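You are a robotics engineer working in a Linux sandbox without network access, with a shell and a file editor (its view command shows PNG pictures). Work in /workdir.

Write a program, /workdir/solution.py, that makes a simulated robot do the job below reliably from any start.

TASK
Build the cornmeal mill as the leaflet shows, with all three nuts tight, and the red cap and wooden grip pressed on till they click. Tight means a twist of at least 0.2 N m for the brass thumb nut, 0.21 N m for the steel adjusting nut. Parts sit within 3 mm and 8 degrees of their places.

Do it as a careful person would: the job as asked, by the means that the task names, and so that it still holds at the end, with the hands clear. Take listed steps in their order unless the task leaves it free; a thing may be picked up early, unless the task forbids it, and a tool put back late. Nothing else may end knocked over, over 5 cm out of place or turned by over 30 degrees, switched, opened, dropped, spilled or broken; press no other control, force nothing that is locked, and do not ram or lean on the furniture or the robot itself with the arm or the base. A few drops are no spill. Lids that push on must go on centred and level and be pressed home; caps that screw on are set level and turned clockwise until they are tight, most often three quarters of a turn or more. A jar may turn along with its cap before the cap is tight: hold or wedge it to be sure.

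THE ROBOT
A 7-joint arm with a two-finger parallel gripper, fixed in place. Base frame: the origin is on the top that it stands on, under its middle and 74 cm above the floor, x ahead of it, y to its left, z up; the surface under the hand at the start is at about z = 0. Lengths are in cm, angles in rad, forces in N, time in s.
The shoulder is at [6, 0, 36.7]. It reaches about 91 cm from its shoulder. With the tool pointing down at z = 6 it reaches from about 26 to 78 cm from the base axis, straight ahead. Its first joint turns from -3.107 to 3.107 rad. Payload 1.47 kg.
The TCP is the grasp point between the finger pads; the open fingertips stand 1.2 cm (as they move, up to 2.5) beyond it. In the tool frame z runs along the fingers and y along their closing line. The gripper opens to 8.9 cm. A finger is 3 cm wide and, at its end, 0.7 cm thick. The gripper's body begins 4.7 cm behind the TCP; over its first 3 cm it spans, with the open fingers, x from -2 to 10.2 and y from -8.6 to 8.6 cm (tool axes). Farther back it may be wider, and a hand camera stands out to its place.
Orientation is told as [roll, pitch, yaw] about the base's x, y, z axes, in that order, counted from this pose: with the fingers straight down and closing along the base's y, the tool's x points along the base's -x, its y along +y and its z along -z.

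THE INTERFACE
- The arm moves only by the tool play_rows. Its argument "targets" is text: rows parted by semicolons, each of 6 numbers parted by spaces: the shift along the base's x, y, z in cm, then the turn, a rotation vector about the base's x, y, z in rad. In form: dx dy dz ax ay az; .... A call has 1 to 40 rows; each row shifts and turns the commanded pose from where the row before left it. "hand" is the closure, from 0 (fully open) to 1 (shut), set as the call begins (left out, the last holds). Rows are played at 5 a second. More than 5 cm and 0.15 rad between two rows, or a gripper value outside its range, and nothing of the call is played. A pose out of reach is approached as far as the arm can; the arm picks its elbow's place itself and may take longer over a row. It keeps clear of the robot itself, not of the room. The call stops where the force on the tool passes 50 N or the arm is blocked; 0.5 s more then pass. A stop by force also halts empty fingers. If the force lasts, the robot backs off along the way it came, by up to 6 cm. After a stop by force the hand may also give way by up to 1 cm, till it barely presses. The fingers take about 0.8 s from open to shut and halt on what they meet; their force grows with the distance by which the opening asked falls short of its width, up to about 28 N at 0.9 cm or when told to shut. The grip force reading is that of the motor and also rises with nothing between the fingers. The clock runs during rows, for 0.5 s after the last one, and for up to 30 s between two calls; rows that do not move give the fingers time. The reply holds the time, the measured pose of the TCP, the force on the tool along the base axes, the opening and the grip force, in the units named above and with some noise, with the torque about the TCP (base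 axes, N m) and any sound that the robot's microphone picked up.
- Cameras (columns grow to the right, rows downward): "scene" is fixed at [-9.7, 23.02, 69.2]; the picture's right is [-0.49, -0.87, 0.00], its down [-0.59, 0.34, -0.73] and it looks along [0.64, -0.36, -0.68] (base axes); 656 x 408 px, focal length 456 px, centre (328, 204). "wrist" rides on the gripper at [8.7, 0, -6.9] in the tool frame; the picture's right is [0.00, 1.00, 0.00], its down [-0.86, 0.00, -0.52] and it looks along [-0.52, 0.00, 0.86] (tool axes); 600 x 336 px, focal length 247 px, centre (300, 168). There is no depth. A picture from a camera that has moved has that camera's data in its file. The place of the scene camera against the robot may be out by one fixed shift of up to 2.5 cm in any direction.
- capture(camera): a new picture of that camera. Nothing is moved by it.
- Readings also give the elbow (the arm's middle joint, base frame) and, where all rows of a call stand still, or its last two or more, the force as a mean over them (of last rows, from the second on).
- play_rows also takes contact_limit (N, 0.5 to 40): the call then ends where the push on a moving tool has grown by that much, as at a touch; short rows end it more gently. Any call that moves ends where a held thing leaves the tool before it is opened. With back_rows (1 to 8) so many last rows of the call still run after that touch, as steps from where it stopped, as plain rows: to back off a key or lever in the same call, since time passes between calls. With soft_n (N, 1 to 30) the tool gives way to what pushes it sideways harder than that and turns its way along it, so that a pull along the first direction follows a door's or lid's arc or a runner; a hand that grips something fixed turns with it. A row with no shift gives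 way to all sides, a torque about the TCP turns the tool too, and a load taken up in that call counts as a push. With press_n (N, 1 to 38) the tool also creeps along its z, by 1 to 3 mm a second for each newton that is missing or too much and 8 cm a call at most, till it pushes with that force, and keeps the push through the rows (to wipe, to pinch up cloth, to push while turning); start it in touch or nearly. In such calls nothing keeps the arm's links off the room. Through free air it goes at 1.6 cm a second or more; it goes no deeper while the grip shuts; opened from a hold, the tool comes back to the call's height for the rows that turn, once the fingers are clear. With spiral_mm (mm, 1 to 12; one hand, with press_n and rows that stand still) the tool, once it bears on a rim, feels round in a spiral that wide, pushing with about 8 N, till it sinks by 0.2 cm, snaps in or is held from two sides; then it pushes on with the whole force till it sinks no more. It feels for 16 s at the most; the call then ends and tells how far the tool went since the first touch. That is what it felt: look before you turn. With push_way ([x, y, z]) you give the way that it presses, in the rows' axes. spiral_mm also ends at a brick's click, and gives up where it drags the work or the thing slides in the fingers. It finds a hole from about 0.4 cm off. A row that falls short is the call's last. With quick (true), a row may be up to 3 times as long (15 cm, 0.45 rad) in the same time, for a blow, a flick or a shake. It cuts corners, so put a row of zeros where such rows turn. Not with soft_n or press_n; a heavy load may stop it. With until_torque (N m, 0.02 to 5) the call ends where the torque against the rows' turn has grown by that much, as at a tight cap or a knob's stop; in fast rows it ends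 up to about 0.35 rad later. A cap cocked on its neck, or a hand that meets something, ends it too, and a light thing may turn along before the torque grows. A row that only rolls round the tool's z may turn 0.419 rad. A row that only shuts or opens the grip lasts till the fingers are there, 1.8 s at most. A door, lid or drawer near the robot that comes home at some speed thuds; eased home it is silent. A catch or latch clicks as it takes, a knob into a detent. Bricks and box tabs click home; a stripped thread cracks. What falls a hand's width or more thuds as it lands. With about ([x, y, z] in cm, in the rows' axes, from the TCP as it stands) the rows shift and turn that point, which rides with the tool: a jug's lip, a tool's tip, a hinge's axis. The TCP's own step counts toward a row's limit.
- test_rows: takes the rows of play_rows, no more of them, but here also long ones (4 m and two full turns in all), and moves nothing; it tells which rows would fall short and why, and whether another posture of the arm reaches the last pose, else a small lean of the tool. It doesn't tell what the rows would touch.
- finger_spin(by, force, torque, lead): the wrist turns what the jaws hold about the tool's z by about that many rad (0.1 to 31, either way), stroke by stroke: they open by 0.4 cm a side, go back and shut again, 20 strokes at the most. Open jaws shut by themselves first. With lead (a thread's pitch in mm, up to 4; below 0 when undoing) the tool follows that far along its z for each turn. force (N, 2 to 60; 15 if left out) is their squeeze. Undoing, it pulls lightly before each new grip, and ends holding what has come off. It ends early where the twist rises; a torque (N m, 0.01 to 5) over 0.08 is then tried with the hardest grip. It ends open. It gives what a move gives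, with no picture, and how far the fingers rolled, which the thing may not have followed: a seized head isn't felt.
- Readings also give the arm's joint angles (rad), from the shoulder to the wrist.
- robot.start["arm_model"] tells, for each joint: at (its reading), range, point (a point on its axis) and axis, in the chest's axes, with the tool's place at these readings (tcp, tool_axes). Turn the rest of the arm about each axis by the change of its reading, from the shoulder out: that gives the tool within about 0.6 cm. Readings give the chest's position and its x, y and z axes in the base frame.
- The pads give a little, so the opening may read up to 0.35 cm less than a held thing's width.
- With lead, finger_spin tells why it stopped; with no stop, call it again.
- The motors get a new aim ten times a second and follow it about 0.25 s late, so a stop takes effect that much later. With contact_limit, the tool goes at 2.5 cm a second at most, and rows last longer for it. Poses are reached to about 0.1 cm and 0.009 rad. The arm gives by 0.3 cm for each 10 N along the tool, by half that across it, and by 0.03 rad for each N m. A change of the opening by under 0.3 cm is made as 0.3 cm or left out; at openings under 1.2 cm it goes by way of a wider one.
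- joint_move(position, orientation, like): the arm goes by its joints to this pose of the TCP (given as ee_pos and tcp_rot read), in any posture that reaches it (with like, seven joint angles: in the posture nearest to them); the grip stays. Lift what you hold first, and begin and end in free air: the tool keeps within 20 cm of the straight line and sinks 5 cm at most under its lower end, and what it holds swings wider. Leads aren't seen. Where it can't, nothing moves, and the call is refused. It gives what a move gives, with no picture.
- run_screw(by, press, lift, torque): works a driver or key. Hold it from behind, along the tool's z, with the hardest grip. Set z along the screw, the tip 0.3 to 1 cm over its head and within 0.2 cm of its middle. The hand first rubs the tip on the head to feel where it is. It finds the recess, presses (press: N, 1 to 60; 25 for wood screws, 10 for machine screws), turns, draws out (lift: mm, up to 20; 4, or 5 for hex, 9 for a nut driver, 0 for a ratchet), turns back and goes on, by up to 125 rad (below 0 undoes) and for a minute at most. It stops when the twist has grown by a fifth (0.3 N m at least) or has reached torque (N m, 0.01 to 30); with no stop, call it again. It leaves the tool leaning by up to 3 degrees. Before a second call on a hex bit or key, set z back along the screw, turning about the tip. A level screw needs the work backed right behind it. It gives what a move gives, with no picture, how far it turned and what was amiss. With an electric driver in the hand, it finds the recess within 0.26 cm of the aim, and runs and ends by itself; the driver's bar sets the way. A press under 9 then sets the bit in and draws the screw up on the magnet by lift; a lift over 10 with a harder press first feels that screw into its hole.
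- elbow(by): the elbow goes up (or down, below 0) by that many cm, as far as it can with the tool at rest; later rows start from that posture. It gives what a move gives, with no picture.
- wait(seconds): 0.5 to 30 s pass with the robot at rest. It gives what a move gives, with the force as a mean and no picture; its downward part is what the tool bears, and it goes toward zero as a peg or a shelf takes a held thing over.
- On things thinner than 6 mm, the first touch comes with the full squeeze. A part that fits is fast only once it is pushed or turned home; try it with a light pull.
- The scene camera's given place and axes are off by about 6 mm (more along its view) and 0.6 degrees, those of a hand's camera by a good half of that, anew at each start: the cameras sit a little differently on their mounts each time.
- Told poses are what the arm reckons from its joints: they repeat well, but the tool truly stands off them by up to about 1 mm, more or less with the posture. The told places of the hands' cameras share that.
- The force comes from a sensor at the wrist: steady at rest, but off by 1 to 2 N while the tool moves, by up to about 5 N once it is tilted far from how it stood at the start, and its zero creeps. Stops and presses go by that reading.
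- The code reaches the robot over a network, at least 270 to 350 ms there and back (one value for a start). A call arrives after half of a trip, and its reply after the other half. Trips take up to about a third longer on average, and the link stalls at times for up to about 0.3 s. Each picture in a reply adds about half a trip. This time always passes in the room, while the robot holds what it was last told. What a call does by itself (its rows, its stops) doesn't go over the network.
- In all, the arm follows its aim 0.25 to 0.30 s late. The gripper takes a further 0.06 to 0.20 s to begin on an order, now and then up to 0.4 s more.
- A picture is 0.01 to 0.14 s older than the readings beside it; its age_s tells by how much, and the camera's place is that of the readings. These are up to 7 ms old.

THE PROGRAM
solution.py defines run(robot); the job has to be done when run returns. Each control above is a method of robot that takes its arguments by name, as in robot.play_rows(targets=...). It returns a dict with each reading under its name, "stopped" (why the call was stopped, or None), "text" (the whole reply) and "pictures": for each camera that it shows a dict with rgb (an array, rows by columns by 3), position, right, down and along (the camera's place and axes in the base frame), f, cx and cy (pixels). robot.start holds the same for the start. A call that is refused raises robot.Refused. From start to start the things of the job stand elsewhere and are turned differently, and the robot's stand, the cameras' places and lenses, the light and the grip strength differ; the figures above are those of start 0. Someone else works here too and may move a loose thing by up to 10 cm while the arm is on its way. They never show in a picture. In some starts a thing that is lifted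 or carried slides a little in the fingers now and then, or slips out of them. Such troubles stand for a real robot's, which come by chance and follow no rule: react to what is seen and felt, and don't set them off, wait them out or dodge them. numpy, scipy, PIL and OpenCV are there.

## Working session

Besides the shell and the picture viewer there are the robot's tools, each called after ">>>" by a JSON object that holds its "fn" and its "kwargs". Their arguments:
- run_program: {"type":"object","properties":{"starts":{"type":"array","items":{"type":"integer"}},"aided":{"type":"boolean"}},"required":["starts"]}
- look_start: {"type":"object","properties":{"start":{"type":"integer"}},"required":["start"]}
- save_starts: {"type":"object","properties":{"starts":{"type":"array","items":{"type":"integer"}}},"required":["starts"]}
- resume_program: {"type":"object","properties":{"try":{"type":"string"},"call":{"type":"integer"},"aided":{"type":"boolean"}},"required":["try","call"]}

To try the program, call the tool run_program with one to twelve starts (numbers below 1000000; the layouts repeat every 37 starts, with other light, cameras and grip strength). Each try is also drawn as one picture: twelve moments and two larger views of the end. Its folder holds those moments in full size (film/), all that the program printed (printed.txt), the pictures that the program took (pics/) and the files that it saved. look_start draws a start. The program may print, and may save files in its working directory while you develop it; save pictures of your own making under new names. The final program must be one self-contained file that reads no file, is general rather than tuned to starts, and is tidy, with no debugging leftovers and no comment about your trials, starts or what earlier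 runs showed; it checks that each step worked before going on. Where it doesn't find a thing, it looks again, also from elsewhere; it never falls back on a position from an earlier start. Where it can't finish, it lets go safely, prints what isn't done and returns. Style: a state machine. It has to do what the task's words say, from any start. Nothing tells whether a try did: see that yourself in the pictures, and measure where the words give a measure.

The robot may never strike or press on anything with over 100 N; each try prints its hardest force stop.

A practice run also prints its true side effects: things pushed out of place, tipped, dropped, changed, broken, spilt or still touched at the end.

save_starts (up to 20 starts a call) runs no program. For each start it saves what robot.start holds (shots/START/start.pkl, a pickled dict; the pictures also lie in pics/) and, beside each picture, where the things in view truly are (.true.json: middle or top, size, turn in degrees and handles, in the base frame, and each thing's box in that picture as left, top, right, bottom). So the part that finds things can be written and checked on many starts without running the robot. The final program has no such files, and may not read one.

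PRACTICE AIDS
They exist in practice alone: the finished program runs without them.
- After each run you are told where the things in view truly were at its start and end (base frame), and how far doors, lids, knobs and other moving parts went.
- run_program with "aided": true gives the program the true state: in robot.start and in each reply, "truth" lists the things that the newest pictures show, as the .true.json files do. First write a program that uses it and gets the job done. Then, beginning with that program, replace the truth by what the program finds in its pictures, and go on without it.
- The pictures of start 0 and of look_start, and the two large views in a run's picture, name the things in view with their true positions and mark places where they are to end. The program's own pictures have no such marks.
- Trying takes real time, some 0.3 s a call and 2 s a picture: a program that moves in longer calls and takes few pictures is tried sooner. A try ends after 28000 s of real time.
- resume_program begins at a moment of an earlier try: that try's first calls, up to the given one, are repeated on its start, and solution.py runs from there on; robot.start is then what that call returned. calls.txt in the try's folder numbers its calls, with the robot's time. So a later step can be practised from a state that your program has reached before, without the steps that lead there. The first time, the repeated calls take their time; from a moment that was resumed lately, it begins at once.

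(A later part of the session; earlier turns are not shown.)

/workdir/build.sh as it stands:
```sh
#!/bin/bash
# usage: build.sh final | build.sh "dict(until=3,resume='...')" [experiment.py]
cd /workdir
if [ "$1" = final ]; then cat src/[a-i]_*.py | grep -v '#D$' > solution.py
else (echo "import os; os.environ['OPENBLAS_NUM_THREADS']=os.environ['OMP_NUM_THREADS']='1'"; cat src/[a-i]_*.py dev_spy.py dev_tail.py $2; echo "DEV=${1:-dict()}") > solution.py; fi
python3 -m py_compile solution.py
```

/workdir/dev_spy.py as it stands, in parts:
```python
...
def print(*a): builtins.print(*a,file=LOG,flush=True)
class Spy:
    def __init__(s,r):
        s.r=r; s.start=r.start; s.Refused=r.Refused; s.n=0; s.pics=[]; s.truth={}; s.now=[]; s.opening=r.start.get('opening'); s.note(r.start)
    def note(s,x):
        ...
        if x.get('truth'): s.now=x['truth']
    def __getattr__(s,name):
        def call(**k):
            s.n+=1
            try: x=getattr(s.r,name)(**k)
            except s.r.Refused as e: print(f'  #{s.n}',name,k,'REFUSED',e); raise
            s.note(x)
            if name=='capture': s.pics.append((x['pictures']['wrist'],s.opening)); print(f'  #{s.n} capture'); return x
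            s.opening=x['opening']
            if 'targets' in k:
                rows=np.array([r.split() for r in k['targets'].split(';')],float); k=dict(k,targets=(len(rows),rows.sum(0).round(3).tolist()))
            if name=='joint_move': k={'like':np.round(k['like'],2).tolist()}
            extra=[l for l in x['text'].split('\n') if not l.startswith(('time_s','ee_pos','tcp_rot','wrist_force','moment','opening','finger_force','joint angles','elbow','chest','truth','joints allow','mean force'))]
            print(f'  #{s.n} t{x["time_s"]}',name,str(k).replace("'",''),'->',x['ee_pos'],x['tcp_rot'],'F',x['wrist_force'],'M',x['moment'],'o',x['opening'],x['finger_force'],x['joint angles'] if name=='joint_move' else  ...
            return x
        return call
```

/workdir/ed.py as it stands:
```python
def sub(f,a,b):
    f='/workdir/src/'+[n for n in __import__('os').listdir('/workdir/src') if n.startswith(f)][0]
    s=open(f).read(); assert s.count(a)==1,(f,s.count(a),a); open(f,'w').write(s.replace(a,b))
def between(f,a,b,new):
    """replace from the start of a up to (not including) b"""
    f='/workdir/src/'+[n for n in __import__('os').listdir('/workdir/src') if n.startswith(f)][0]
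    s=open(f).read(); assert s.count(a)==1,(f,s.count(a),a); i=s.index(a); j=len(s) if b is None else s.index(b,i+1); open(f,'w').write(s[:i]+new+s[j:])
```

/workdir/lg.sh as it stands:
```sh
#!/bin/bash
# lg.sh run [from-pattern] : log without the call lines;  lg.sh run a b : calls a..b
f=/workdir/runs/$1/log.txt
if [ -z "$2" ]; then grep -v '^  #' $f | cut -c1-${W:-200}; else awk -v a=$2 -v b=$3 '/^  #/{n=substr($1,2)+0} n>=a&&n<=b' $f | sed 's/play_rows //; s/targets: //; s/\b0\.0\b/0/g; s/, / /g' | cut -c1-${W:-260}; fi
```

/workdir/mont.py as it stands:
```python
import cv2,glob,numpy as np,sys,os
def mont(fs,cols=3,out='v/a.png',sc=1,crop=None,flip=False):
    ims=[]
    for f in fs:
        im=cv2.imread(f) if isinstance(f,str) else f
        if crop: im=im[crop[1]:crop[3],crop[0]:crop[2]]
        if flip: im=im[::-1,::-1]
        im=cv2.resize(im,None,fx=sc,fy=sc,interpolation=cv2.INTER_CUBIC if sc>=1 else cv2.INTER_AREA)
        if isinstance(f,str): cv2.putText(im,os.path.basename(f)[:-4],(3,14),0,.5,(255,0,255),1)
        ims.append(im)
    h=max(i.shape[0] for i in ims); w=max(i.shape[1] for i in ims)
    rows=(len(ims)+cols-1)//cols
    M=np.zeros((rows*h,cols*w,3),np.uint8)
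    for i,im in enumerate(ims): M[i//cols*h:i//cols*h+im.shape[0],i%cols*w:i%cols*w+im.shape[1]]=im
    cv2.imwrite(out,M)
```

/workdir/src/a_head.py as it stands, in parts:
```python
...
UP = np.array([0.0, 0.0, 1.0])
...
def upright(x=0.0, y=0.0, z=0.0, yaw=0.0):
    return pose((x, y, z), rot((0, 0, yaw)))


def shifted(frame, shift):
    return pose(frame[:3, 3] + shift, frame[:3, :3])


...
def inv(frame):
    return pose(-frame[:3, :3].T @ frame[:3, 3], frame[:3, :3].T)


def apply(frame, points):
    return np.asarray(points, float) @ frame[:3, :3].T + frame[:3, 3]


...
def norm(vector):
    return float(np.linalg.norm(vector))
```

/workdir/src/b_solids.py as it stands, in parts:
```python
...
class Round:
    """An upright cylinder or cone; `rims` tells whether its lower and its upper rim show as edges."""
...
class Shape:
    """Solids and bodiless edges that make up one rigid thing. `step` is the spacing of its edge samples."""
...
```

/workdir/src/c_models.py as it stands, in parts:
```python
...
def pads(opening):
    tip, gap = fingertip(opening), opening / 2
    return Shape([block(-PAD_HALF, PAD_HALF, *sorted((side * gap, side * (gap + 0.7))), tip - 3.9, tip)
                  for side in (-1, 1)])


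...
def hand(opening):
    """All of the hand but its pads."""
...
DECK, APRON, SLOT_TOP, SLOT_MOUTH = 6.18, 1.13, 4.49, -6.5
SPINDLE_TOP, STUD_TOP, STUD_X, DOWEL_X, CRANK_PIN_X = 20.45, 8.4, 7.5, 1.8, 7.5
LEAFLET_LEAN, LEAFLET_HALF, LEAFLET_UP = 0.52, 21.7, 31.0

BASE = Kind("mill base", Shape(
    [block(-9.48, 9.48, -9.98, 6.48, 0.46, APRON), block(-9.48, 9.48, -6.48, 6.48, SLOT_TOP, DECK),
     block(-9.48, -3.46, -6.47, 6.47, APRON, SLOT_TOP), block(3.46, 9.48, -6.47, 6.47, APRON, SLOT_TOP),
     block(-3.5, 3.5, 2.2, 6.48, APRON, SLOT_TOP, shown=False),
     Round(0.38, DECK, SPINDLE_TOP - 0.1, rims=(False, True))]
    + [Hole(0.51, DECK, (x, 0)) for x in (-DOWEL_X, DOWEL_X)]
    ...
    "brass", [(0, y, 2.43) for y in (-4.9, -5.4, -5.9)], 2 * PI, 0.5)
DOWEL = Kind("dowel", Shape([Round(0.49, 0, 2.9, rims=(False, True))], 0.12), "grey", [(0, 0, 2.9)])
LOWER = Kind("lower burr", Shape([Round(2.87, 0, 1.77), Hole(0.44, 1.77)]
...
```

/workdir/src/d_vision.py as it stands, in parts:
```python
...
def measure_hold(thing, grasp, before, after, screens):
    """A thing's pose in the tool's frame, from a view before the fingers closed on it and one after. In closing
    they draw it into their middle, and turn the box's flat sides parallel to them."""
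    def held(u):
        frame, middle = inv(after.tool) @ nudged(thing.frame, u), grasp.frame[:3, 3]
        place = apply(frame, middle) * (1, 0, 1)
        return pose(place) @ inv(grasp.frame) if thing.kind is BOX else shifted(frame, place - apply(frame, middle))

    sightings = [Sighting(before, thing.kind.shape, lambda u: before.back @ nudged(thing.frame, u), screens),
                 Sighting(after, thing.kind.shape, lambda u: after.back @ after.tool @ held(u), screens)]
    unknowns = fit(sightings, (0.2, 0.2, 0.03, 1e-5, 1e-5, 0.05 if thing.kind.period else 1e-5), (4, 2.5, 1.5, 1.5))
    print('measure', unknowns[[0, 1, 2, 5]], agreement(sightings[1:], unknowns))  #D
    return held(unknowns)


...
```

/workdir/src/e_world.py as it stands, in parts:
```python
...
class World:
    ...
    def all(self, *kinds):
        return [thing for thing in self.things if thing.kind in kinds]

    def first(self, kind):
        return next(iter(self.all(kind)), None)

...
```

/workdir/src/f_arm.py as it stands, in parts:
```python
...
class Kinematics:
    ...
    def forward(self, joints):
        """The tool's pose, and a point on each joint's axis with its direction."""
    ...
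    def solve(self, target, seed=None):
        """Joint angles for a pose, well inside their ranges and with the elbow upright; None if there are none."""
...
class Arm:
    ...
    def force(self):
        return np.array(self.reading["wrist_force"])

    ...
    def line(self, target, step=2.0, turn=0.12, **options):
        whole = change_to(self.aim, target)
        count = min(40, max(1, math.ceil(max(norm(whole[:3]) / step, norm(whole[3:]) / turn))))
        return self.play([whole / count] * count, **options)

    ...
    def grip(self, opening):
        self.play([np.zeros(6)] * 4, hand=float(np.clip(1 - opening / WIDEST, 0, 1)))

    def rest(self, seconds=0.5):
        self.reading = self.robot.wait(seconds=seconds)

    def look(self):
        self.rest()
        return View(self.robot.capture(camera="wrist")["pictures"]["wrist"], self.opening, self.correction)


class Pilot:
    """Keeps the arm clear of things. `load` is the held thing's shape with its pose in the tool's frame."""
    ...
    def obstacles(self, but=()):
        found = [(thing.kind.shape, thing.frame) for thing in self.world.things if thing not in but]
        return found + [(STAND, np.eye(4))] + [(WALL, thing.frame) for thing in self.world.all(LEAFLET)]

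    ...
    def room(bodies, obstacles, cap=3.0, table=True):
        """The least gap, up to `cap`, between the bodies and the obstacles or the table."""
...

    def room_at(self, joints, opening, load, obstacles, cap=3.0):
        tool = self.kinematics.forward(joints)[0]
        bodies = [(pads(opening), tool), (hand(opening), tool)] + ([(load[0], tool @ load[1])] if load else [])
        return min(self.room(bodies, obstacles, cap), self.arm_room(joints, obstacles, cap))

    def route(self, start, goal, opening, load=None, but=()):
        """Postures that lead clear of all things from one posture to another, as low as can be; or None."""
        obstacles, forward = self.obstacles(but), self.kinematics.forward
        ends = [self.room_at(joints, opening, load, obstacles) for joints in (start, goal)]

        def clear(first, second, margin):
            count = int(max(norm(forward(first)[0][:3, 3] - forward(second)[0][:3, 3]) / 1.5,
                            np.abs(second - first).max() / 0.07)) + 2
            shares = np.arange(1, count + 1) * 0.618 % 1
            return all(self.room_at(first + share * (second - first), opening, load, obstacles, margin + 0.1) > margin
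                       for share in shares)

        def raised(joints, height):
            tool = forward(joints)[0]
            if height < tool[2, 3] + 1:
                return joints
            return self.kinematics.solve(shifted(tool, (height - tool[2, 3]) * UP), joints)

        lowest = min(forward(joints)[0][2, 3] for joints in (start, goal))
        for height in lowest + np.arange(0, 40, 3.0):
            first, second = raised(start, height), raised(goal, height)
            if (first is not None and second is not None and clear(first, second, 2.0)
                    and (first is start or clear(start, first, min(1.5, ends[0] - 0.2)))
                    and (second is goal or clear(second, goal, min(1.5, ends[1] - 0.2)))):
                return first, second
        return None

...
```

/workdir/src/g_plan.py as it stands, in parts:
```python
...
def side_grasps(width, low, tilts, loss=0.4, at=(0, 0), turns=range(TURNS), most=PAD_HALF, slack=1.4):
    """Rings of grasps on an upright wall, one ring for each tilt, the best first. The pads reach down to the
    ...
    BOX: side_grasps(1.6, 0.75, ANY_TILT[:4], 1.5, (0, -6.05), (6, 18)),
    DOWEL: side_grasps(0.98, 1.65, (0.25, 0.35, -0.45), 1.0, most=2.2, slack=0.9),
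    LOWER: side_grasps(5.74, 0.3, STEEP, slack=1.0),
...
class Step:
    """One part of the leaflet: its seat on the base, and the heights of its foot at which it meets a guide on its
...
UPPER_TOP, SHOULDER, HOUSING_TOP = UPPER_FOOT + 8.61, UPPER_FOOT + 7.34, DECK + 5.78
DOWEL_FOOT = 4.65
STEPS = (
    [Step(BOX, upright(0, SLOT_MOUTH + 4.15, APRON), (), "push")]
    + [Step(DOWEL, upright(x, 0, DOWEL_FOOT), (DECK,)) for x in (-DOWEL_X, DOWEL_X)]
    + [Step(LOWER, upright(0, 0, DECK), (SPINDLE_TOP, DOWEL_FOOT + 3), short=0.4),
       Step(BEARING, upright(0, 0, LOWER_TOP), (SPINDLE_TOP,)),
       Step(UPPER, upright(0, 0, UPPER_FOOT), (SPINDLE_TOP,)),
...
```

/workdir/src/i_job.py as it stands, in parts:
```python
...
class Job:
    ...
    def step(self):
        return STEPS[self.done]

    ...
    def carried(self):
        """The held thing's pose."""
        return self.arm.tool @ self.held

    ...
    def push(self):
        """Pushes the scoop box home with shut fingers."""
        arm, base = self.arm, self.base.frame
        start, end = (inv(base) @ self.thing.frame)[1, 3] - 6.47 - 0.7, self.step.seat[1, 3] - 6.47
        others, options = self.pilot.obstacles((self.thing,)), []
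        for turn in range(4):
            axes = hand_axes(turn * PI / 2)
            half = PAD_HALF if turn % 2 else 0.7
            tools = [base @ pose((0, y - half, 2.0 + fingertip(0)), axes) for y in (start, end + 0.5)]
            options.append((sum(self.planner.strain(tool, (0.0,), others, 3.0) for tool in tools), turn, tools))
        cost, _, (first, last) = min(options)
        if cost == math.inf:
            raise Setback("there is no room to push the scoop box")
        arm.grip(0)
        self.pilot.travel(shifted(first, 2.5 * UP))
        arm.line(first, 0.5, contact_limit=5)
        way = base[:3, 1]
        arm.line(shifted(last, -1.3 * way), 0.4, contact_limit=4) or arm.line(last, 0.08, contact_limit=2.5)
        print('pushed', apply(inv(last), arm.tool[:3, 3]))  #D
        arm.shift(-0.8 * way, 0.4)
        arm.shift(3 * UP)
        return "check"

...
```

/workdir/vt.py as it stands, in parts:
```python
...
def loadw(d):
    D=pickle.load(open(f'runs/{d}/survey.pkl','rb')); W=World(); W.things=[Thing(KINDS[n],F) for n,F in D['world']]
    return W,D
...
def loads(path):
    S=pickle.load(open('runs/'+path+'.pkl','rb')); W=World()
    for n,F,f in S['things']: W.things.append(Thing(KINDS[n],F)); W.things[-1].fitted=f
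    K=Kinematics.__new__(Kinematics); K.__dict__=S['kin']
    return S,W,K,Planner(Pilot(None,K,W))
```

View /workdir/v/a.png

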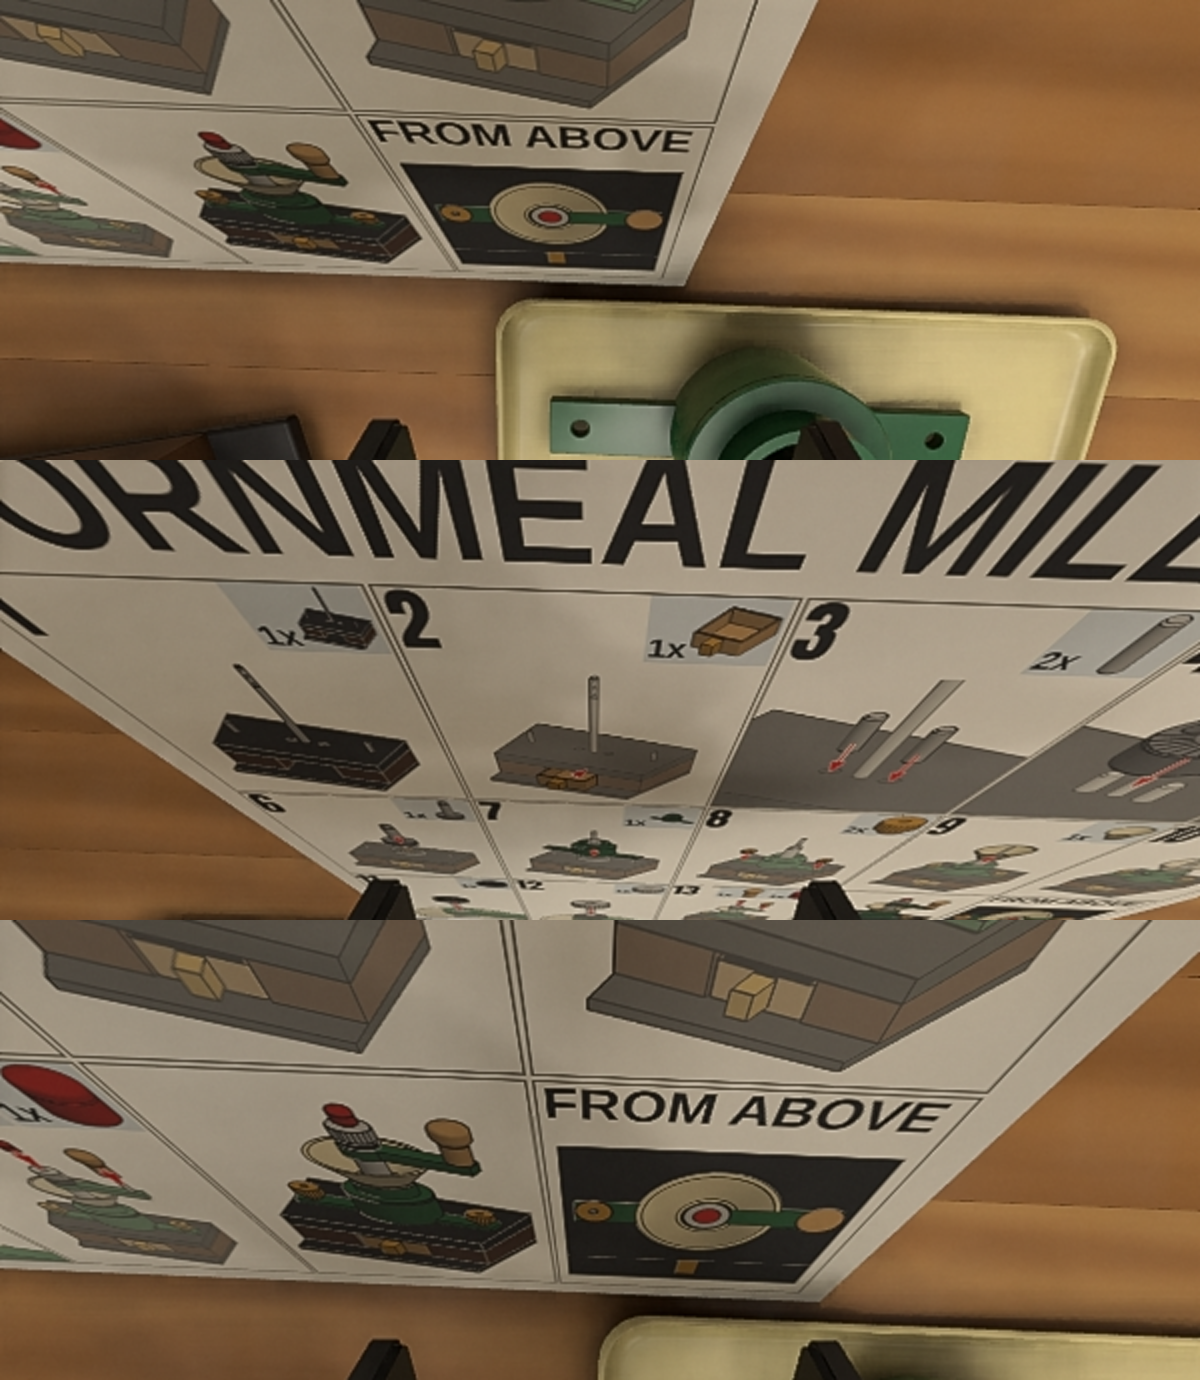

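```bash
cd /workdir && python3 - <<'E'
import glob,cv2,numpy as np
im=cv2.imread('runs/016_start2/pics/079_wrist.png')
src=np.array([[558,1146],[903,1160],[796,1283],[568,1273]],np.float32); src[:,1]-=920; src=src/2-.25
S=40; dst=(np.array([[0,0],[19,0],[19,16.5],[0,16.5]],np.float32)+1)*S
from scipy.optimize import minimize
def warp(src): return cv2.warpPerspective(im,cv2.getPerspectiveTransform(src.astype(np.float32),dst),(21*S,int(18.5*S)),flags=cv2.INTER_CUBIC)
def edge(p,c,w=16):
    g=np.abs(np.gradient(cv2.GaussianBlur(p[None].astype(np.float32),(0,0),2)[0]))[int(c-w):int(c+w)]; g=np.maximum(g-.5*g.max(),0); return int(c-w)+(g*np.arange(len(g))).sum()/g.sum()
for it in range(3):
    o=warp(src).mean(2); H=cv2.getPerspectiveTransform(src.astype(np.float32),dst)
    t=[edge(o[:,a:a+80].mean(1),S) for a in (80,680)]; b=[edge(o[:,a:a+80].mean(1),17.5*S) for a in (80,680)]
    l=[edge(o[a:a+60].mean(0),S) for a in (80,600)]; r=[edge(o[a:a+60].mean(0),20*S) for a in (80,600)]
    q=np.array([[l[0],t[0]],[r[0],t[1]],[r[1],b[1]],[l[1],b[0]]],np.float32)
    src=cv2.perspectiveTransform(q[None],np.linalg.inv(H))[0]
O=warp(src); o=O[...,2].astype(float)
col=o[:,int(10.1*S):int(10.9*S)].mean(1)
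print('knob end',6.5-(edge(col,16.15*S,20)/S-1),'knob start',6.5-(edge(col,14*S,20)/S-1))
row=o[int(14.6*S):int(15.6*S)].mean(0); print('knob sides',edge(row,9.7*S)/S-10.5,edge(row,11.3*S)/S-10.5)
red=(O[...,2].astype(int)-O[...,1]>50); y,x=np.nonzero(red[200:400,340:500]); print('cap',(x.mean()+340)/S-10.5,7.5-(y.mean()+200)/S)
cv2.imwrite('v/a.png',O)
E
```

```text
knob end -8.876420469682891 knob start -6.443552613258756
knob sides -0.8750907172112932 0.74003255232995
cap 0.02406200631911659 -0.049842022116903806
```

View /workdir/v/a.png

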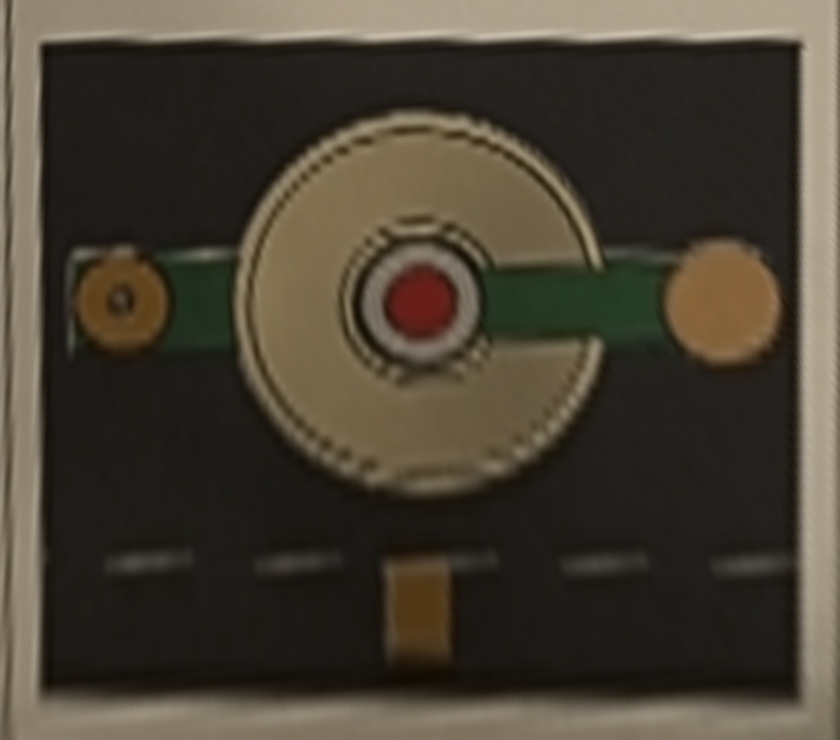

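```bash
cd /workdir && export OMP_NUM_THREADS=1 OPENBLAS_NUM_THREADS=1; cat t9.py; cat > u1.py <<'E'
exec(open('vt.py').read())
S,W,K,P=loads('015_start2/st_98'); pi=P.pilot; th=W.things[S['thing']]; g,poses=S['plan'][:2]
obs=pi.obstacles((th,))
for held in (S['held'],inv(g['frame'])):
  for up in (0,1,3,6,10,14):
    T=shifted(poses[0],up*UP)@inv(held); J=K.solve(T); print(up,round(pi.room_at(J,1.0,(DOWEL.shape,held),obs),2),end=' | ')
  print()
print(pi.room_at(S['joints'],1.0,(DOWEL.shape,S['held']),obs), (inv(W.first(BASE).frame)@T))
E
python3 u1.py
```

```text
from t8 import *
W,D=loadw('010_start18'); K=Kinematics(D['start']); P=Planner(Pilot(None,K,W)); base=W.first(BASE).frame
for tilt in (.15,.25,.35,.45,-.35,-.45):
  for most in (1.7,2.2,2.5):
    r=side_grasps(.98,1.65,(tilt,),9,most=most)[0]; k0=0 if tilt>0 else 12
    print(tilt,most,[[why(P,base@STEPS[2].seat@r[(k0+k)%24].frame,o,P.pilot.obstacles())[:11] for o in (1.0,1.9)] for k in (0,1,2,3)])
0 0.49 | 1 0.83 | 3 0.84 | 6 0.85 | 10 0.86 | 14 0.94 | 
0 0.49 | 1 0.58 | 3 0.59 | 6 0.59 | 10 0.61 | 14 0.94 | 
2.239942613537913 [[-0.9   -0.     0.435 -3.511]
 [-0.     1.     0.     0.   ]
 [-0.435  0.    -0.9   25.22 ]
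 [ 0.     0.     0.     1.   ]]
```

```bash
cd /workdir && export OMP_NUM_THREADS=1 OPENBLAS_NUM_THREADS=1 && cat > u1.py <<'E'
exec(open('vt.py').read())
S,W,K,P=loads('015_start2/st_86'); base=W.first(BASE).frame; obs=[(Shape([Round(.4,DECK,20.5)]+[Round(.3,DECK,8.4,at=(x,0)) for x in (-7.5,7.5)]+[Round(.5,DECK,7.7,at=(-1.8,0))]),np.eye(4))]
for tilt in (.2,.3,-.2,-.25,-.3,-.35,-.4,-.45):
  for most in (1.7,2.0,2.3):
    r=side_grasps(.98,1.0,(tilt,),9,most=most)[0]; k0=0 if tilt>0 else 12
    out=[]
    for k in range(6):
        out.append(round(min(Pilot.room([(pads(o),T),(hand(o),T)],obs) for o in (1.0,1.6) for h in (.7,2.5,5,8,11,14) for T in [shifted(STEPS[2].seat,h*UP)@r[(k0+k)%24].frame]),2))
    print(tilt,most,'contact',round(2-most*abs(math.sin(tilt)),2),out)
E
python3 u1.py
```

```text
0.2 1.7 contact 1.66 [0.01, 0.03, -0.11, -0.32, -0.32, -0.37]
0.2 2.0 contact 1.6 [-0.1, -0.07, 0.06, -0.09, -0.33, -0.18]
0.2 2.3 contact 1.54 [-0.22, -0.18, 0.01, 0.19, -0.18, -0.16]
0.3 1.7 contact 1.5 [-0.09, -0.07, -0.07, -0.32, -0.33, -0.36]
0.3 2.0 contact 1.41 [-0.17, -0.15, 0.0, -0.07, -0.33, -0.16]
0.3 2.3 contact 1.32 [-0.26, -0.2, 0.0, 0.18, -0.16, -0.16]
-0.2 1.7 contact 1.66 [-1.27, -1.3, -0.11, -0.32, -0.32, -0.37]
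-0.2 2.0 contact 1.6 [-1.24, -1.29, -1.09, -0.09, -0.33, -0.36]
-0.2 2.3 contact 1.54 [-0.95, -1.0, -1.0, -0.82, -0.54, -0.36]
-0.25 1.7 contact 1.58 [-0.95, -1.0, -0.09, -0.32, -0.31, -0.37]
-0.25 2.0 contact 1.51 [-0.67, -0.72, -0.85, -0.08, -0.33, -0.36]
-0.25 2.3 contact 1.43 [-0.45, -0.46, -0.57, -0.71, -0.52, -0.34]
-0.3 1.7 contact 1.5 [-0.39, -0.44, -0.07, -0.32, -0.33, -0.36]
-0.3 2.0 contact 1.41 [-0.31, -0.22, -0.3, -0.07, -0.33, -0.36]
-0.3 2.3 contact 1.32 [-0.02, -0.07, -0.17, -0.32, -0.49, -0.34]
-0.35 1.7 contact 1.42 [-0.0, -0.0, -0.05, -0.31, -0.3, -0.35]
-0.35 2.0 contact 1.31 [0.22, 0.19, 0.08, -0.05, -0.32, -0.35]
-0.35 2.3 contact 1.21 [0.49, 0.42, 0.26, 0.04, -0.24, -0.35]
-0.4 1.7 contact 1.34 [0.33, 0.14, -0.03, -0.29, -0.33, -0.33]
-0.4 2.0 contact 1.22 [0.48, 0.36, 0.23, -0.04, -0.33, -0.32]
-0.4 2.3 contact 1.1 [0.59, 0.55, 0.48, 0.18, -0.14, -0.19]
-0.45 1.7 contact 1.26 [0.33, 0.14, -0.0, -0.27, -0.32, -0.19]
-0.45 2.0 contact 1.13 [0.5, 0.35, 0.24, -0.02, -0.33, -0.15]
-0.45 2.3 contact 1.0 [0.59, 0.55, 0.45, 0.19, -0.13, -0.15]
```

```bash
cd /workdir && python3 - <<'E'
exec(open('/workdir/ed.py').read())
sub('f','''    def room_at(self, joints, opening, load, obstacles, cap=3.0):
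        tool = self.kinematics.forward(joints)[0]
''','''    def room_at(self, joints, opening, load, obstacles, cap=3.0, tool=None):
        tool = self.kinematics.forward(joints)[0] if tool is None else tool
''')
between('f','        def clear(first','        def raised','''        def clear(first, second, margin, straight=False):
            tool, shift = forward(first)[0], forward(second)[0][:3, 3] - forward(first)[0][:3, 3]
            count = int(max(norm(shift) / 1.5, np.abs(second - first).max() / 0.07)) + 2
            return all(self.room_at(first + share * (second - first), opening, load, obstacles, margin + 0.1,
                                    shifted(tool, share * shift) if straight else None) > margin
                       for share in np.arange(1, count + 1) * 0.618 % 1)

''')
sub('f','min(1.5, ends[0] - 0.2))','min(0.6, ends[0] - 0.2), True)')
sub('f','min(1.5, ends[1] - 0.2))','min(0.6, ends[1] - 0.2), True)')
sub('g','DOWEL: side_grasps(0.98, 1.65, (0.25, 0.35, -0.45), 1.0, most=2.2, slack=0.9),','DOWEL: side_grasps(1.0, 1.05, (-0.4, -0.45), 1.0, most=2.2, slack=0.9),')
sub('g','Step(DOWEL, upright(x, 0, DOWEL_FOOT), (DECK,))','Step(DOWEL, upright(x, 0, DOWEL_FOOT), (DECK,), short=0.65)')
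sub('g','DOWEL_FOOT = 4.65','DOWEL_FOOT = 4.68')
sub('c','Round(0.49, 0, 2.9, rims=(False, True))], 0.12), "grey", [(0, 0, 2.9)]','Round(0.49, 0, 2.94, rims=(False, True))], 0.12), "grey", [(0, 0, 3.0)]')
sub('g','SLOT_MOUTH + 4.15, APRON), ()','SLOT_MOUTH + 4.2, APRON), ()')
sub('i',"[1, 3] - 6.47 - 0.7, self.step.seat[1, 3] - 6.47","[1, 3] - KNOB_END - 0.7, self.step.seat[1, 3] - KNOB_END")
sub('i',"for y in (start, end + 0.5)]","for y in (start, end + 0.03)]")
sub('i',"arm.line(shifted(last, -1.3 * way), 0.4, contact_limit=4) or arm.line(last, 0.08, contact_limit=2.5)","if not arm.line(shifted(last, -0.5 * way), 0.3, contact_limit=8):\n            arm.line(last, 0.06, contact_limit=8)")
sub('c','LEAFLET_LEAN, LEAFLET_HALF','KNOB_END = 6.6\nLEAFLET_LEAN, LEAFLET_HALF')
sub('d','    return held(unknowns)','    return held(0 * unknowns)')
E
./build.sh "dict(until=9,save=('insert','screw'),resume='/workdir/runs/013_start2/st_50.pkl')"
```

```text
(no output)
```

>>> {"fn": "resume_program", "kwargs": {"try": "013_start2", "call": 50, "aided": true}}

```text
start 2: the program ran to its end; ended at 372 s after 117 calls; force stops 0; side effects: mill bed is still touched; picture: runs/017_start2/film.png
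truly, at the start (base frame, cm): cornmeal mill base middle [48.4, 28.0, 10.3], turned 101.0 degrees; meal scoop box middle [30.8, 21.6, 1.8], turned 0.0 degrees; steel dowel middle [16.0, 40.5, 2.2], turned 0.0 degrees; steel dowel middle [21.0, 40.5, 2.2], turned 0.0 degrees; lower grinding burr middle [16.5, 32.5, 1.3], turned 0.0 degrees; bronze bearing middle [24.0, 32.5, 0.9], turned 0.0 degrees; upper grinding burr middle [31.2, 38.0, 4.7], turned 0.0 degrees; green burr housing middle [74.5, 39.0, 3.3], turned 0.0 degrees; cream hopper middle [82.2, 28.5, 2.5], turned 0.0 degrees; green crank middle [73.2, 2.2, 1.8], turned 152.0 degrees; black spacer middle [16.0, 18.0, 0.9], turned 0.0 degrees; brass thumb nut middle [16.0, 25.0, 1.3], turned 0.0 degrees; brass thumb nut middle [23.0, 25.0, 1.3], turned 0.0 degrees; steel adjusting nut middle [23.0, 18.0, 1.1], turned 0.0 degrees; red spindle cap middle [68.0, 21.5, 1.3], turned 0.0 degrees; wooden crank grip middle [69.0, 29.0, 2.8], turned 0.0 degrees
truly, at the end (base frame, cm): cornmeal mill base middle [48.4, 28.0, 10.3], turned 101.0 degrees; meal scoop box middle [50.1, 28.2, 2.6], turned 101.0 degrees; steel dowel middle [46.4, 29.4, 7.1], turned 27.0 degrees; lower grinding burr middle [46.7, 27.7, 9.0], turned 98.0 degrees; bronze bearing middle [24.0, 32.5, 0.9], turned 0.0 degrees; upper grinding burr middle [31.2, 38.0, 4.7], turned 0.0 degrees; green burr housing middle [74.5, 39.0, 3.3], turned 0.0 degrees; cream hopper middle [82.2, 28.5, 2.5], turned 0.0 degrees; green crank middle [73.2, 2.2, 1.8], turned 152.0 degrees; brass thumb nut middle [23.0, 25.0, 1.3], turned 0.0 degrees; steel adjusting nut middle [23.0, 18.0, 1.1], turned 0.0 degrees; red spindle cap middle [68.0, 21.5, 1.3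], turned 0.0 degrees; wooden crank grip middle [69.0, 29.0, 2.8], turned 0.0 degrees; speckled enamel tray middle [24.0, 29.0, 0.8], turned 0.0 degrees; mill leaflet middle [50.0, 54.7, 13.3], turned 0.0 degrees; pale yellow enamel tray middle [76.0, 29.0, 0.6], turned 0.0 degrees
```

```bash
cd /workdir && ./lg.sh 017_start2 | grep -v '^==\|^saved'
```

```text
confirm scoop box 0.55 [-0.066  0.076  0.   ] -8.168630195104498e-05
measure [-0.001  0.001  0.002  0.   ] (0.6496466342723503, 0.13553113553113552)
held [-0.011  0.     0.006] [0. 0. 0.]
track [ 0.059 -0.001 -0.044 -0.    -0.036  0.001] (0.63891421862154, 0.13553113553113552) (0.6580774810372697, 0.13553113553113552)
base 0.84 [-0.015  0.031  0.011] [-0.    -0.    -0.001]
pushed [ 0.015 -0.02   0.006]
check 0.68 0.34 [-0.125  0.098 -0.014] 0.01263517552877147
confirm dowel 0.49 [-0.14   0.009 -0.   ] 6.661338147750939e-15
measure [-0.067 -0.249  0.008  0.   ] (0.45814721716856227, 0.22972972972972974)
held [ 0.002  0.006 -0.071] [ 0.001  0.002 -0.003]
track [-0.116  0.001 -0.096 -0.     0.055 -0.   ] (0.400173859328395, 0.22972972972972974) (0.3431687835790132, 0.24324324324324326)
base 0.87 [0.009 0.008 0.037] [-0.001 -0.001  0.   ]
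lowered True 1.34 [0.022 0.005] [0.9 0.5 0.3]
spiral [ 0.032 -0.142  0.815]
check 0.6 0.73 [0.248 0.026 0.298] -0.4285514295532806
confirm dowel 0.53 [-0.009  0.144 -0.   ] 1.2434497875801753e-14
measure [-0.064 -0.239  0.01  -0.   ] (0.40636483726600175, 0.22972972972972974)
held [ 0.058 -0.011 -0.039] [-0.002  0.001 -0.   ]
track [-0.116  0.001 -0.096 -0.     0.06  -0.   ] (0.45938172107893444, 0.22972972972972974) (0.3961159593609059, 0.22972972972972974)
base 0.86 [-0.046  0.073  0.091] [0.    0.    0.001]
lowered True 1.29 [ 0.014 -0.042] [-0.2 -0.1  0.8]
spiral [ 0.132 -0.223  0.707]
check 0.54 0.68 [0.034 0.002 0.025] -0.2952529299895188
confirm lower burr 0.82 [0.027 0.014 0.   ] 0.0009855486682055492
measure [-0.017  0.005  0.028 -0.001] (0.8185538034246718, 0.9310344827586207)
held [-0.026 -0.001 -0.043] [-0.001  0.001  0.   ]
track [-0.094 -0.001  0.009  0.    -0.006  0.001] (0.8535438099469193, 0.930635838150289) (0.8342794273756087, 0.930635838150289)
base 0.76 [-0.011  0.037  0.014] [ 0.    -0.001 -0.002]
lowered True 2.33 [-0.042 -0.009] [ 0.3  0.1 -2.5]
spiral [-0.036 -0.     2.053]
lowered True 2.02 [-0.054  0.002] [ 3.1  2.2 -2. ]
spiral [-0.067  0.005  2.012]
lowered True 2.0 [-0.008  0.019] [ 1.6  0.6 -3. ]
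spiral [-0.084  0.004  1.925]
lowered True 1.92 [-0.084  0.014] [ 1.9  0.4 -3.1]
spiral [0.118 0.024 1.885]
insert: the lower burr does not go on
Traceback (most recent call last):
  File "solution.py", line 1656, in run
    else: job.run(state)
          ~~~~~~~^^^^^^^
  File "solution.py", line 1372, in run
    state = getattr(self, state)()
  File "solution.py", line 1538, in insert
    raise Setback(f"the {step.kind.name} does not go on")
<run_path>.Setback: the lower burr does not go on

cpu 7
```

```bash
cd /workdir && export OMP_NUM_THREADS=1 OPENBLAS_NUM_THREADS=1 && python3 - <<'E'
s=open('dev_spy.py').read()
s=s.replace("""x['stopped'] or '',' '.join(extra)[:400])""","""'STOP' if x['stopped'] else '',' '.join(extra).replace('the force on the tool changed by as much as was asked; the commanded pose now lies on the row\\'s line as far along as the tool got','touch')[:400],s.moved())""")
s=s.replace("    def __getattr__","""    def moved(s):
        out=[]
        for t in s.now:
            k=(t['name'],tuple(t['centre']),t['yaw'],t['tilt'])
            if k not in s.known and s.n>1: out.append(f"{t['name'].split()[-1]}{t['centre']} y{t['yaw']:.0f} t{t['tilt']} z{t['foot_top_z'][0]}")
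            s.known.add(k)
        return '|| '+'; '.join(out) if out else ''
    def __getattr__""").replace("s.now=[];","s.now=[]; s.known=set();")
open('dev_spy.py','w').write(s)
E
sed -i 's/s\/, \/ \/g/s\/, \/ \/g; s\/contact_limit\/cl\/; s\/ \\(-\\?\\)0\\.\/ \\1.\/g; s\/ 0 0 0\\]\/]\/g/' lg.sh; cat lg.sh | tail -1 | cut -c1-300; grep -n 'insert' runs/017_start2/log.txt | head -3;  W=420 ./lg.sh 017_start2 102 112;  W=420 ./lg.sh 017_start2 152 162; cat > u1.py <<'E'
exec(open('vt.py').read())
W,D=loadw('017_start2')
for t in D['truth']:
    if ('dowel' in t['name'] or 'lower' in t['name']) and t['centre'][0]>40 and t['centre'][2]<12: print(t['name'][:5],t['centre'],t['yaw'],t['tilt'],t['foot_top_z'],end='; ')
B=W.first(BASE).frame; print(apply(B,[(-1.8,0,0),(1.8,0,0)]))
E
python3 u1.py
```

```text
if [ -z "$2" ]; then grep -v '^  #' $f | cut -c1-${W:-200}; else awk -v a=$2 -v b=$3 '/^  #/{n=substr($1,2)+0} n>=a&&n<=b' $f | sed 's/play_rows //; s/targets: //; s/\b0\.0\b/0/g; s/, / /g; s/contact_limit/cl/; s/ \(-\?\)0\./ \1./g; s/ 0 0 0\]/]/g' | cut -c1-${W:-260}; fi
80:== insert dowel
123:== insert dowel
167:== insert lower burr
  #102 t182.4 wait {seconds: .5} -> [47.25 24.31 11.71] [0 -.403 1.759] F [0.7 .2 -.5] M [-0.02 .1 .04] o 1.01 28.2   
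  #103 capture
track [-0.116  .001 -.096 -.     .055 -.   ] (0.400173859328395 .22972972972972974) (0.3431687835790132 .24324324324324326)
base .87 [0.009 .008 .037] [-0.001 -.001  .   ]
  #104 t184.0 {(1 [0.006 .012 .038])} -> [47.25 24.31 11.7] [0 -.403 1.759] F [0.7 .2 -.5] M [-0.01 .11 .05] o 1.01 27.2   
== insert dowel
saved 104 cpu 3
  #105 t185.6 {(3 [0 0 -1.2]) cl: 5} -> [47.27 24.35 10.53] [0 -.403 1.759] F [0.4 .5 -.3] M [-0.07 .05 .02] o 1.01 27.7   
  #106 t188.3 {(10 [0 0 -.8]) cl: 3.5} -> [47.32 24.3 10.04] [0.001 -.403 1.759] F [0.9 .5 .3] M [-0.02 .14 .06] o 1.01 28.3  stopped in row 10: the force on the tool changed by as much as was asked; the commanded pose now lies on the row's line as far along as the tool got stopped in row 10: the force on the tool changed by as much as was asked; the commanded pose now lies on the row's line as far along as the tool 
lowered True 1.34 [0.022 .005] [0.9 .5 .3]
  #107 t200.9 {(2 [0 0 0]) press_n: 6 spiral_mm: 3 push_way: [0 0 -1]} -> [47.35 24.14 9.51] [-0.005 -.407 1.785] F [0.5 .9 .3] M [-0.08 .05 0] o 1.01 28.2  stopped in row 2: it sank and bears again or is held from two sides; the commanded pose is now the measured one the tool went since the first touch: [0.04 -.18 -.53] stopped in row 2: it sank and bears again or is held from two sides; the commanded pose is now th
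spiral [ .032 -.142  .815]
== release dowel
  #108 t202.9 {(4 [0 0 0]) hand: .7865168539325843} -> [47.35 24.14 9.51] [-0.005 -.407 1.785] F [0.5 .4 0] M [-0.04 .07 .03] o 1.87 .1   
  #109 t204.7 {(4 [-0.014 -.016 2.5])} -> [47.36 24.14 12.0] [-0.005 -.407 1.785] F [0.5 .4 -.3] M [-0.04 .08 .03] o 1.87 .2   
== check dowel
  #110 t206.1 {(3 [0 0 6.0])} -> [47.3 24.07 17.98] [-0.005 -.407 1.785] F [0.4 -.1 -.5] M [0.04 .06 .02] o 1.87 0   
  #111 t207.4 wait {seconds: .5} -> [47.33 24.09 17.97] [-0.005 -.407 1.785] F [0.3 .1 -.1] M [-0.01 .05 .02] o 1.87 .1   
  #112 capture
check .6 .73 [0.248 .026 .298] -.4285514295532806
== choose dowel
saved 112 cpu 3
== approach dowel
  #152 t301.1 joint_move {like: [0.84 -.14 .1 2.43 .04 .97 .02]} -> [27.47 29.8 24.4] [-0.011 -.113 -2.257] F [-0.1 -.1 -3.4] M [0.03 -.04 0] o 5.72 28.5 [0.852 -.141 .084 2.429 .033 .967 .03]  
  #153 t304.4 joint_move {like: [0.22 .07 .05 2.21 .75 .96 -1.97]} -> [47.59 22.78 26.86] [0.002 .599 -1.379] F [0.5 .5 -3.6] M [-0.03 .06 .04] o 5.72 27.5 [0.332 .072 -.063 2.215 .763 .958 -1.977]  
  #154 t305.6 {(1 [-0 0 -1.95])} -> [47.58 22.82 24.86] [0.002 .597 -1.379] F [0.5 .5 -3.4] M [-0.05 .06 .05] o 5.72 27.2   
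  #155 t306.9 wait {seconds: .5} -> [47.6 22.82 24.88] [0.002 .597 -1.379] F [0.4 .6 -3.4] M [-0.05 .05 .05] o 5.72 28.3   
  #156 capture
track [-0.094 -.001  .009  .    -.006  .001] (0.8535438099469193 .930635838150289) (0.8342794273756087 .930635838150289)
base .76 [-0.011  .037  .014] [ .    -.001 -.002]
  #157 t309.3 {(5 [-0.861 4.312 .014 0 0 -.002])} -> [46.71 27.2 24.91] [0.002 .597 -1.379] F [0.8 .6 -3.5] M [-0.05 .09 .07] o 5.72 28.2   
== insert lower burr
saved 157 cpu 7
  #158 t310.7 {(3 [0 0 -1.2]) cl: 5} -> [46.7 27.18 23.74] [0.002 .597 -1.379] F [0.5 .2 -3.4] M [-0.02 .07 .04] o 5.72 28.1   
  #159 t313.7 {(11 [0 0 -.8]) cl: 3.5} -> [46.74 27.15 22.96] [0.002 .597 -1.379] F [0.5 .2 -3.3] M [-0.02 .05 .03] o 5.72 27.6   
  #160 t320.1 {(27 [0 0 -11.97]) cl: 5} -> [46.68 27.12 11.46] [0.002 .597 -1.379] F [0.3 .1 -2.5] M [-0.07 .06 .04] o 5.72 27.3  stopped in row 27: the force on the tool changed by as much as was asked; the commanded pose now lies on the row's line as far along as the tool got stopped in row 27: the force on the tool changed by as much as was asked; the commanded pose now lies on the row's line as far along as the t
lowered True 2.33 [-0.042 -.009] [ .3  .1 -2.5]
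  #161 t337.5 {(2 [0 0 0]) press_n: 6 spiral_mm: 3 push_way: [0 0 -1]} -> [46.66 27.13 11.18] [0.005 .595 -1.408] F [2.9 2.1 1.7] M [-0.1 -.02 .09] o 5.72 28.0   the tool went since the first touch: [-0.12 -.01 -.26]
spiral [-0.036 -.     2.053]
  #162 t338.9 {(1 [0.059 .019 -.224 .003 .005 -0]) cl: 5} -> [46.62 27.14 11.15] [0 .593 -1.405] F [3.1 2.2 -2.0] M [0.01 -.02 .08] o 5.72 27.3  stopped in row 1: the force on the tool changed by as much as was asked; the commanded pose now lies on the row's line as far along as the tool got stopped in row 1: the force on the tool changed by as much as was asked; the commanded pose now lies on the row's line as far a
lowered True 2.02 [-0.054  .002] [ 3.1  2.2 -2. ]
steel [46.9, 25.9, 9.2] -154.0 1 [7.7, 10.7]; steel [46.9, 25.9, 8.1] -154.0 1 [6.6, 9.6]; steel [47.0, 25.9, 7.6] -154.0 1 [6.1, 9.1]; steel [47.0, 25.8, 7.1] -151.0 7 [5.5, 8.7]; steel [46.3, 29.5, 9.3] 26.0 0 [7.8, 10.8]; steel [46.2, 29.5, 9.4] 26.0 0 [7.9, 10.9]; steel [46.2, 29.5, 8.1] 26.0 0 [6.6, 9.6]; steel [46.2, 29.5, 7.6] 26.0 0 [6.1, 9.1]; steel [46.3, 29.4, 7.1] 27.0 2 [5.6, 8.6]; lower [46.6, 27.7, 9.4] 101.0 1 [8.5, 10.4]; steel [47.0, 25.8, 7.0] -150.0 9 [5.4, 8.6]; lower [46.5, 27.7, 9.2] 99.0 4 [8.1, 10.3]; lower [46.5, 27.7, 9.1] 99.0 4 [7.9, 10.2]; steel [47.0, 25.8, 6.9] -150.0 10 [5.3, 8.5]; lower [46.6, 27.7, 9.1] 99.0 4 [8.0, 10.3]; steel [46.4, 29.4, 7.1] 27.0 2 [5.5, 8.6]; steel [47.0, 25.8, 6.8] -150.0 8 [5.2, 8.4]; lower [46.7, 27.7, 9.0] 98.0 4 [7.9, 10.1]; [[46.985 25.908  0.   ]
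 [46.296 29.442  0.   ]]
```

```bash
cd /workdir && python3 - <<'E'
s=open('dev_spy.py').read()
s=s.replace("'mean force'))]","'mean force','stopped'))]").replace("'STOP' if x['stopped'] else ''","(x['stopped'] or '').replace('the force on the tool changed by as much as was asked; the commanded pose now lies on the row\\'s line as far along as the tool got','touch')")
open('dev_spy.py','w').write(s)
E
cat > x2.py <<'E'
def experiment(job):
    arm=job.arm; seat=job.seat
    def at(h): return shifted(seat,(h-seat[2,3])*UP)@inv(job.held)
    arm.line(at(6.4),.4)
    for h in np.arange(6.2,5.25,-.1):
        arm.line(at(h),.05); print('h',round(h,2),job.carried()[:3,3]-seat[:3,3],arm.force)
        if arm.force[2]>25: break
    arm.grip(1.9); arm.rest(1); arm.shift(.7*UP); arm.grip(0)
    for k in range(9):
        arm.shift(-.12*UP,.06); print('d',arm.force)
        if arm.force[2]>20: break
    arm.shift(.3*UP); arm.grip(1.9); arm.shift(3*UP); arm.look()
E
./build.sh "dict(resume='/workdir/runs/017_start2/st_104.pkl')" x2.py
```

```text
(no output)
```

>>> {"fn": "resume_program", "kwargs": {"try": "017_start2", "call": 104, "aided": true}}

```text
start 2: the program ran to its end; ended at 227 s after 30 calls; force stops 0; side effects: none; picture: runs/018_start2/film.png
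truly, at the start (base frame, cm): cornmeal mill base middle [48.4, 28.0, 10.3], turned 101.0 degrees; meal scoop box middle [30.8, 21.6, 1.8], turned 0.0 degrees; steel dowel middle [16.0, 40.5, 2.2], turned 0.0 degrees; steel dowel middle [21.0, 40.5, 2.2], turned 0.0 degrees; lower grinding burr middle [16.5, 32.5, 1.3], turned 0.0 degrees; bronze bearing middle [24.0, 32.5, 0.9], turned 0.0 degrees; upper grinding burr middle [31.2, 38.0, 4.7], turned 0.0 degrees; green burr housing middle [74.5, 39.0, 3.3], turned 0.0 degrees; cream hopper middle [82.2, 28.5, 2.5], turned 0.0 degrees; green crank middle [73.2, 2.2, 1.8], turned 152.0 degrees; black spacer middle [16.0, 18.0, 0.9], turned 0.0 degrees; brass thumb nut middle [16.0, 25.0, 1.3], turned 0.0 degrees; brass thumb nut middle [23.0, 25.0, 1.3], turned 0.0 degrees; steel adjusting nut middle [23.0, 18.0, 1.1], turned 0.0 degrees; red spindle cap middle [68.0, 21.5, 1.3], turned 0.0 degrees; wooden crank grip middle [69.0, 29.0, 2.8], turned 0.0 degrees
truly, at the end (base frame, cm): cornmeal mill base middle [48.4, 28.0, 10.3], turned 101.0 degrees; meal scoop box middle [50.1, 28.2, 2.6], turned 101.0 degrees; steel dowel middle [16.0, 40.5, 2.2], turned 0.0 degrees; steel dowel middle [47.0, 25.9, 7.1], turned -154.0 degrees; lower grinding burr middle [16.5, 32.5, 1.3], turned 0.0 degrees; bronze bearing middle [24.0, 32.5, 0.9], turned 0.0 degrees; upper grinding burr middle [31.2, 38.0, 4.7], turned 0.0 degrees; green burr housing middle [74.5, 39.0, 3.3], turned 0.0 degrees; cream hopper middle [82.2, 28.5, 2.5], turned 0.0 degrees; green crank middle [73.2, 2.2, 1.8], turned 152.0 degrees; brass thumb nut middle [16.0, 25.0, 1.3], turned 0.0 degrees; brass thumb nut middle [23.0, 25.0, 1.3], turned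 0.0 degrees; red spindle cap middle [68.0, 21.5, 1.3], turned 0.0 degrees; wooden crank grip middle [69.0, 29.0, 2.8], turned 0.0 degrees; speckled enamel tray middle [24.0, 29.0, 0.8], turned 0.0 degrees; mill leaflet middle [50.0, 54.7, 13.3], turned 0.0 degrees
```

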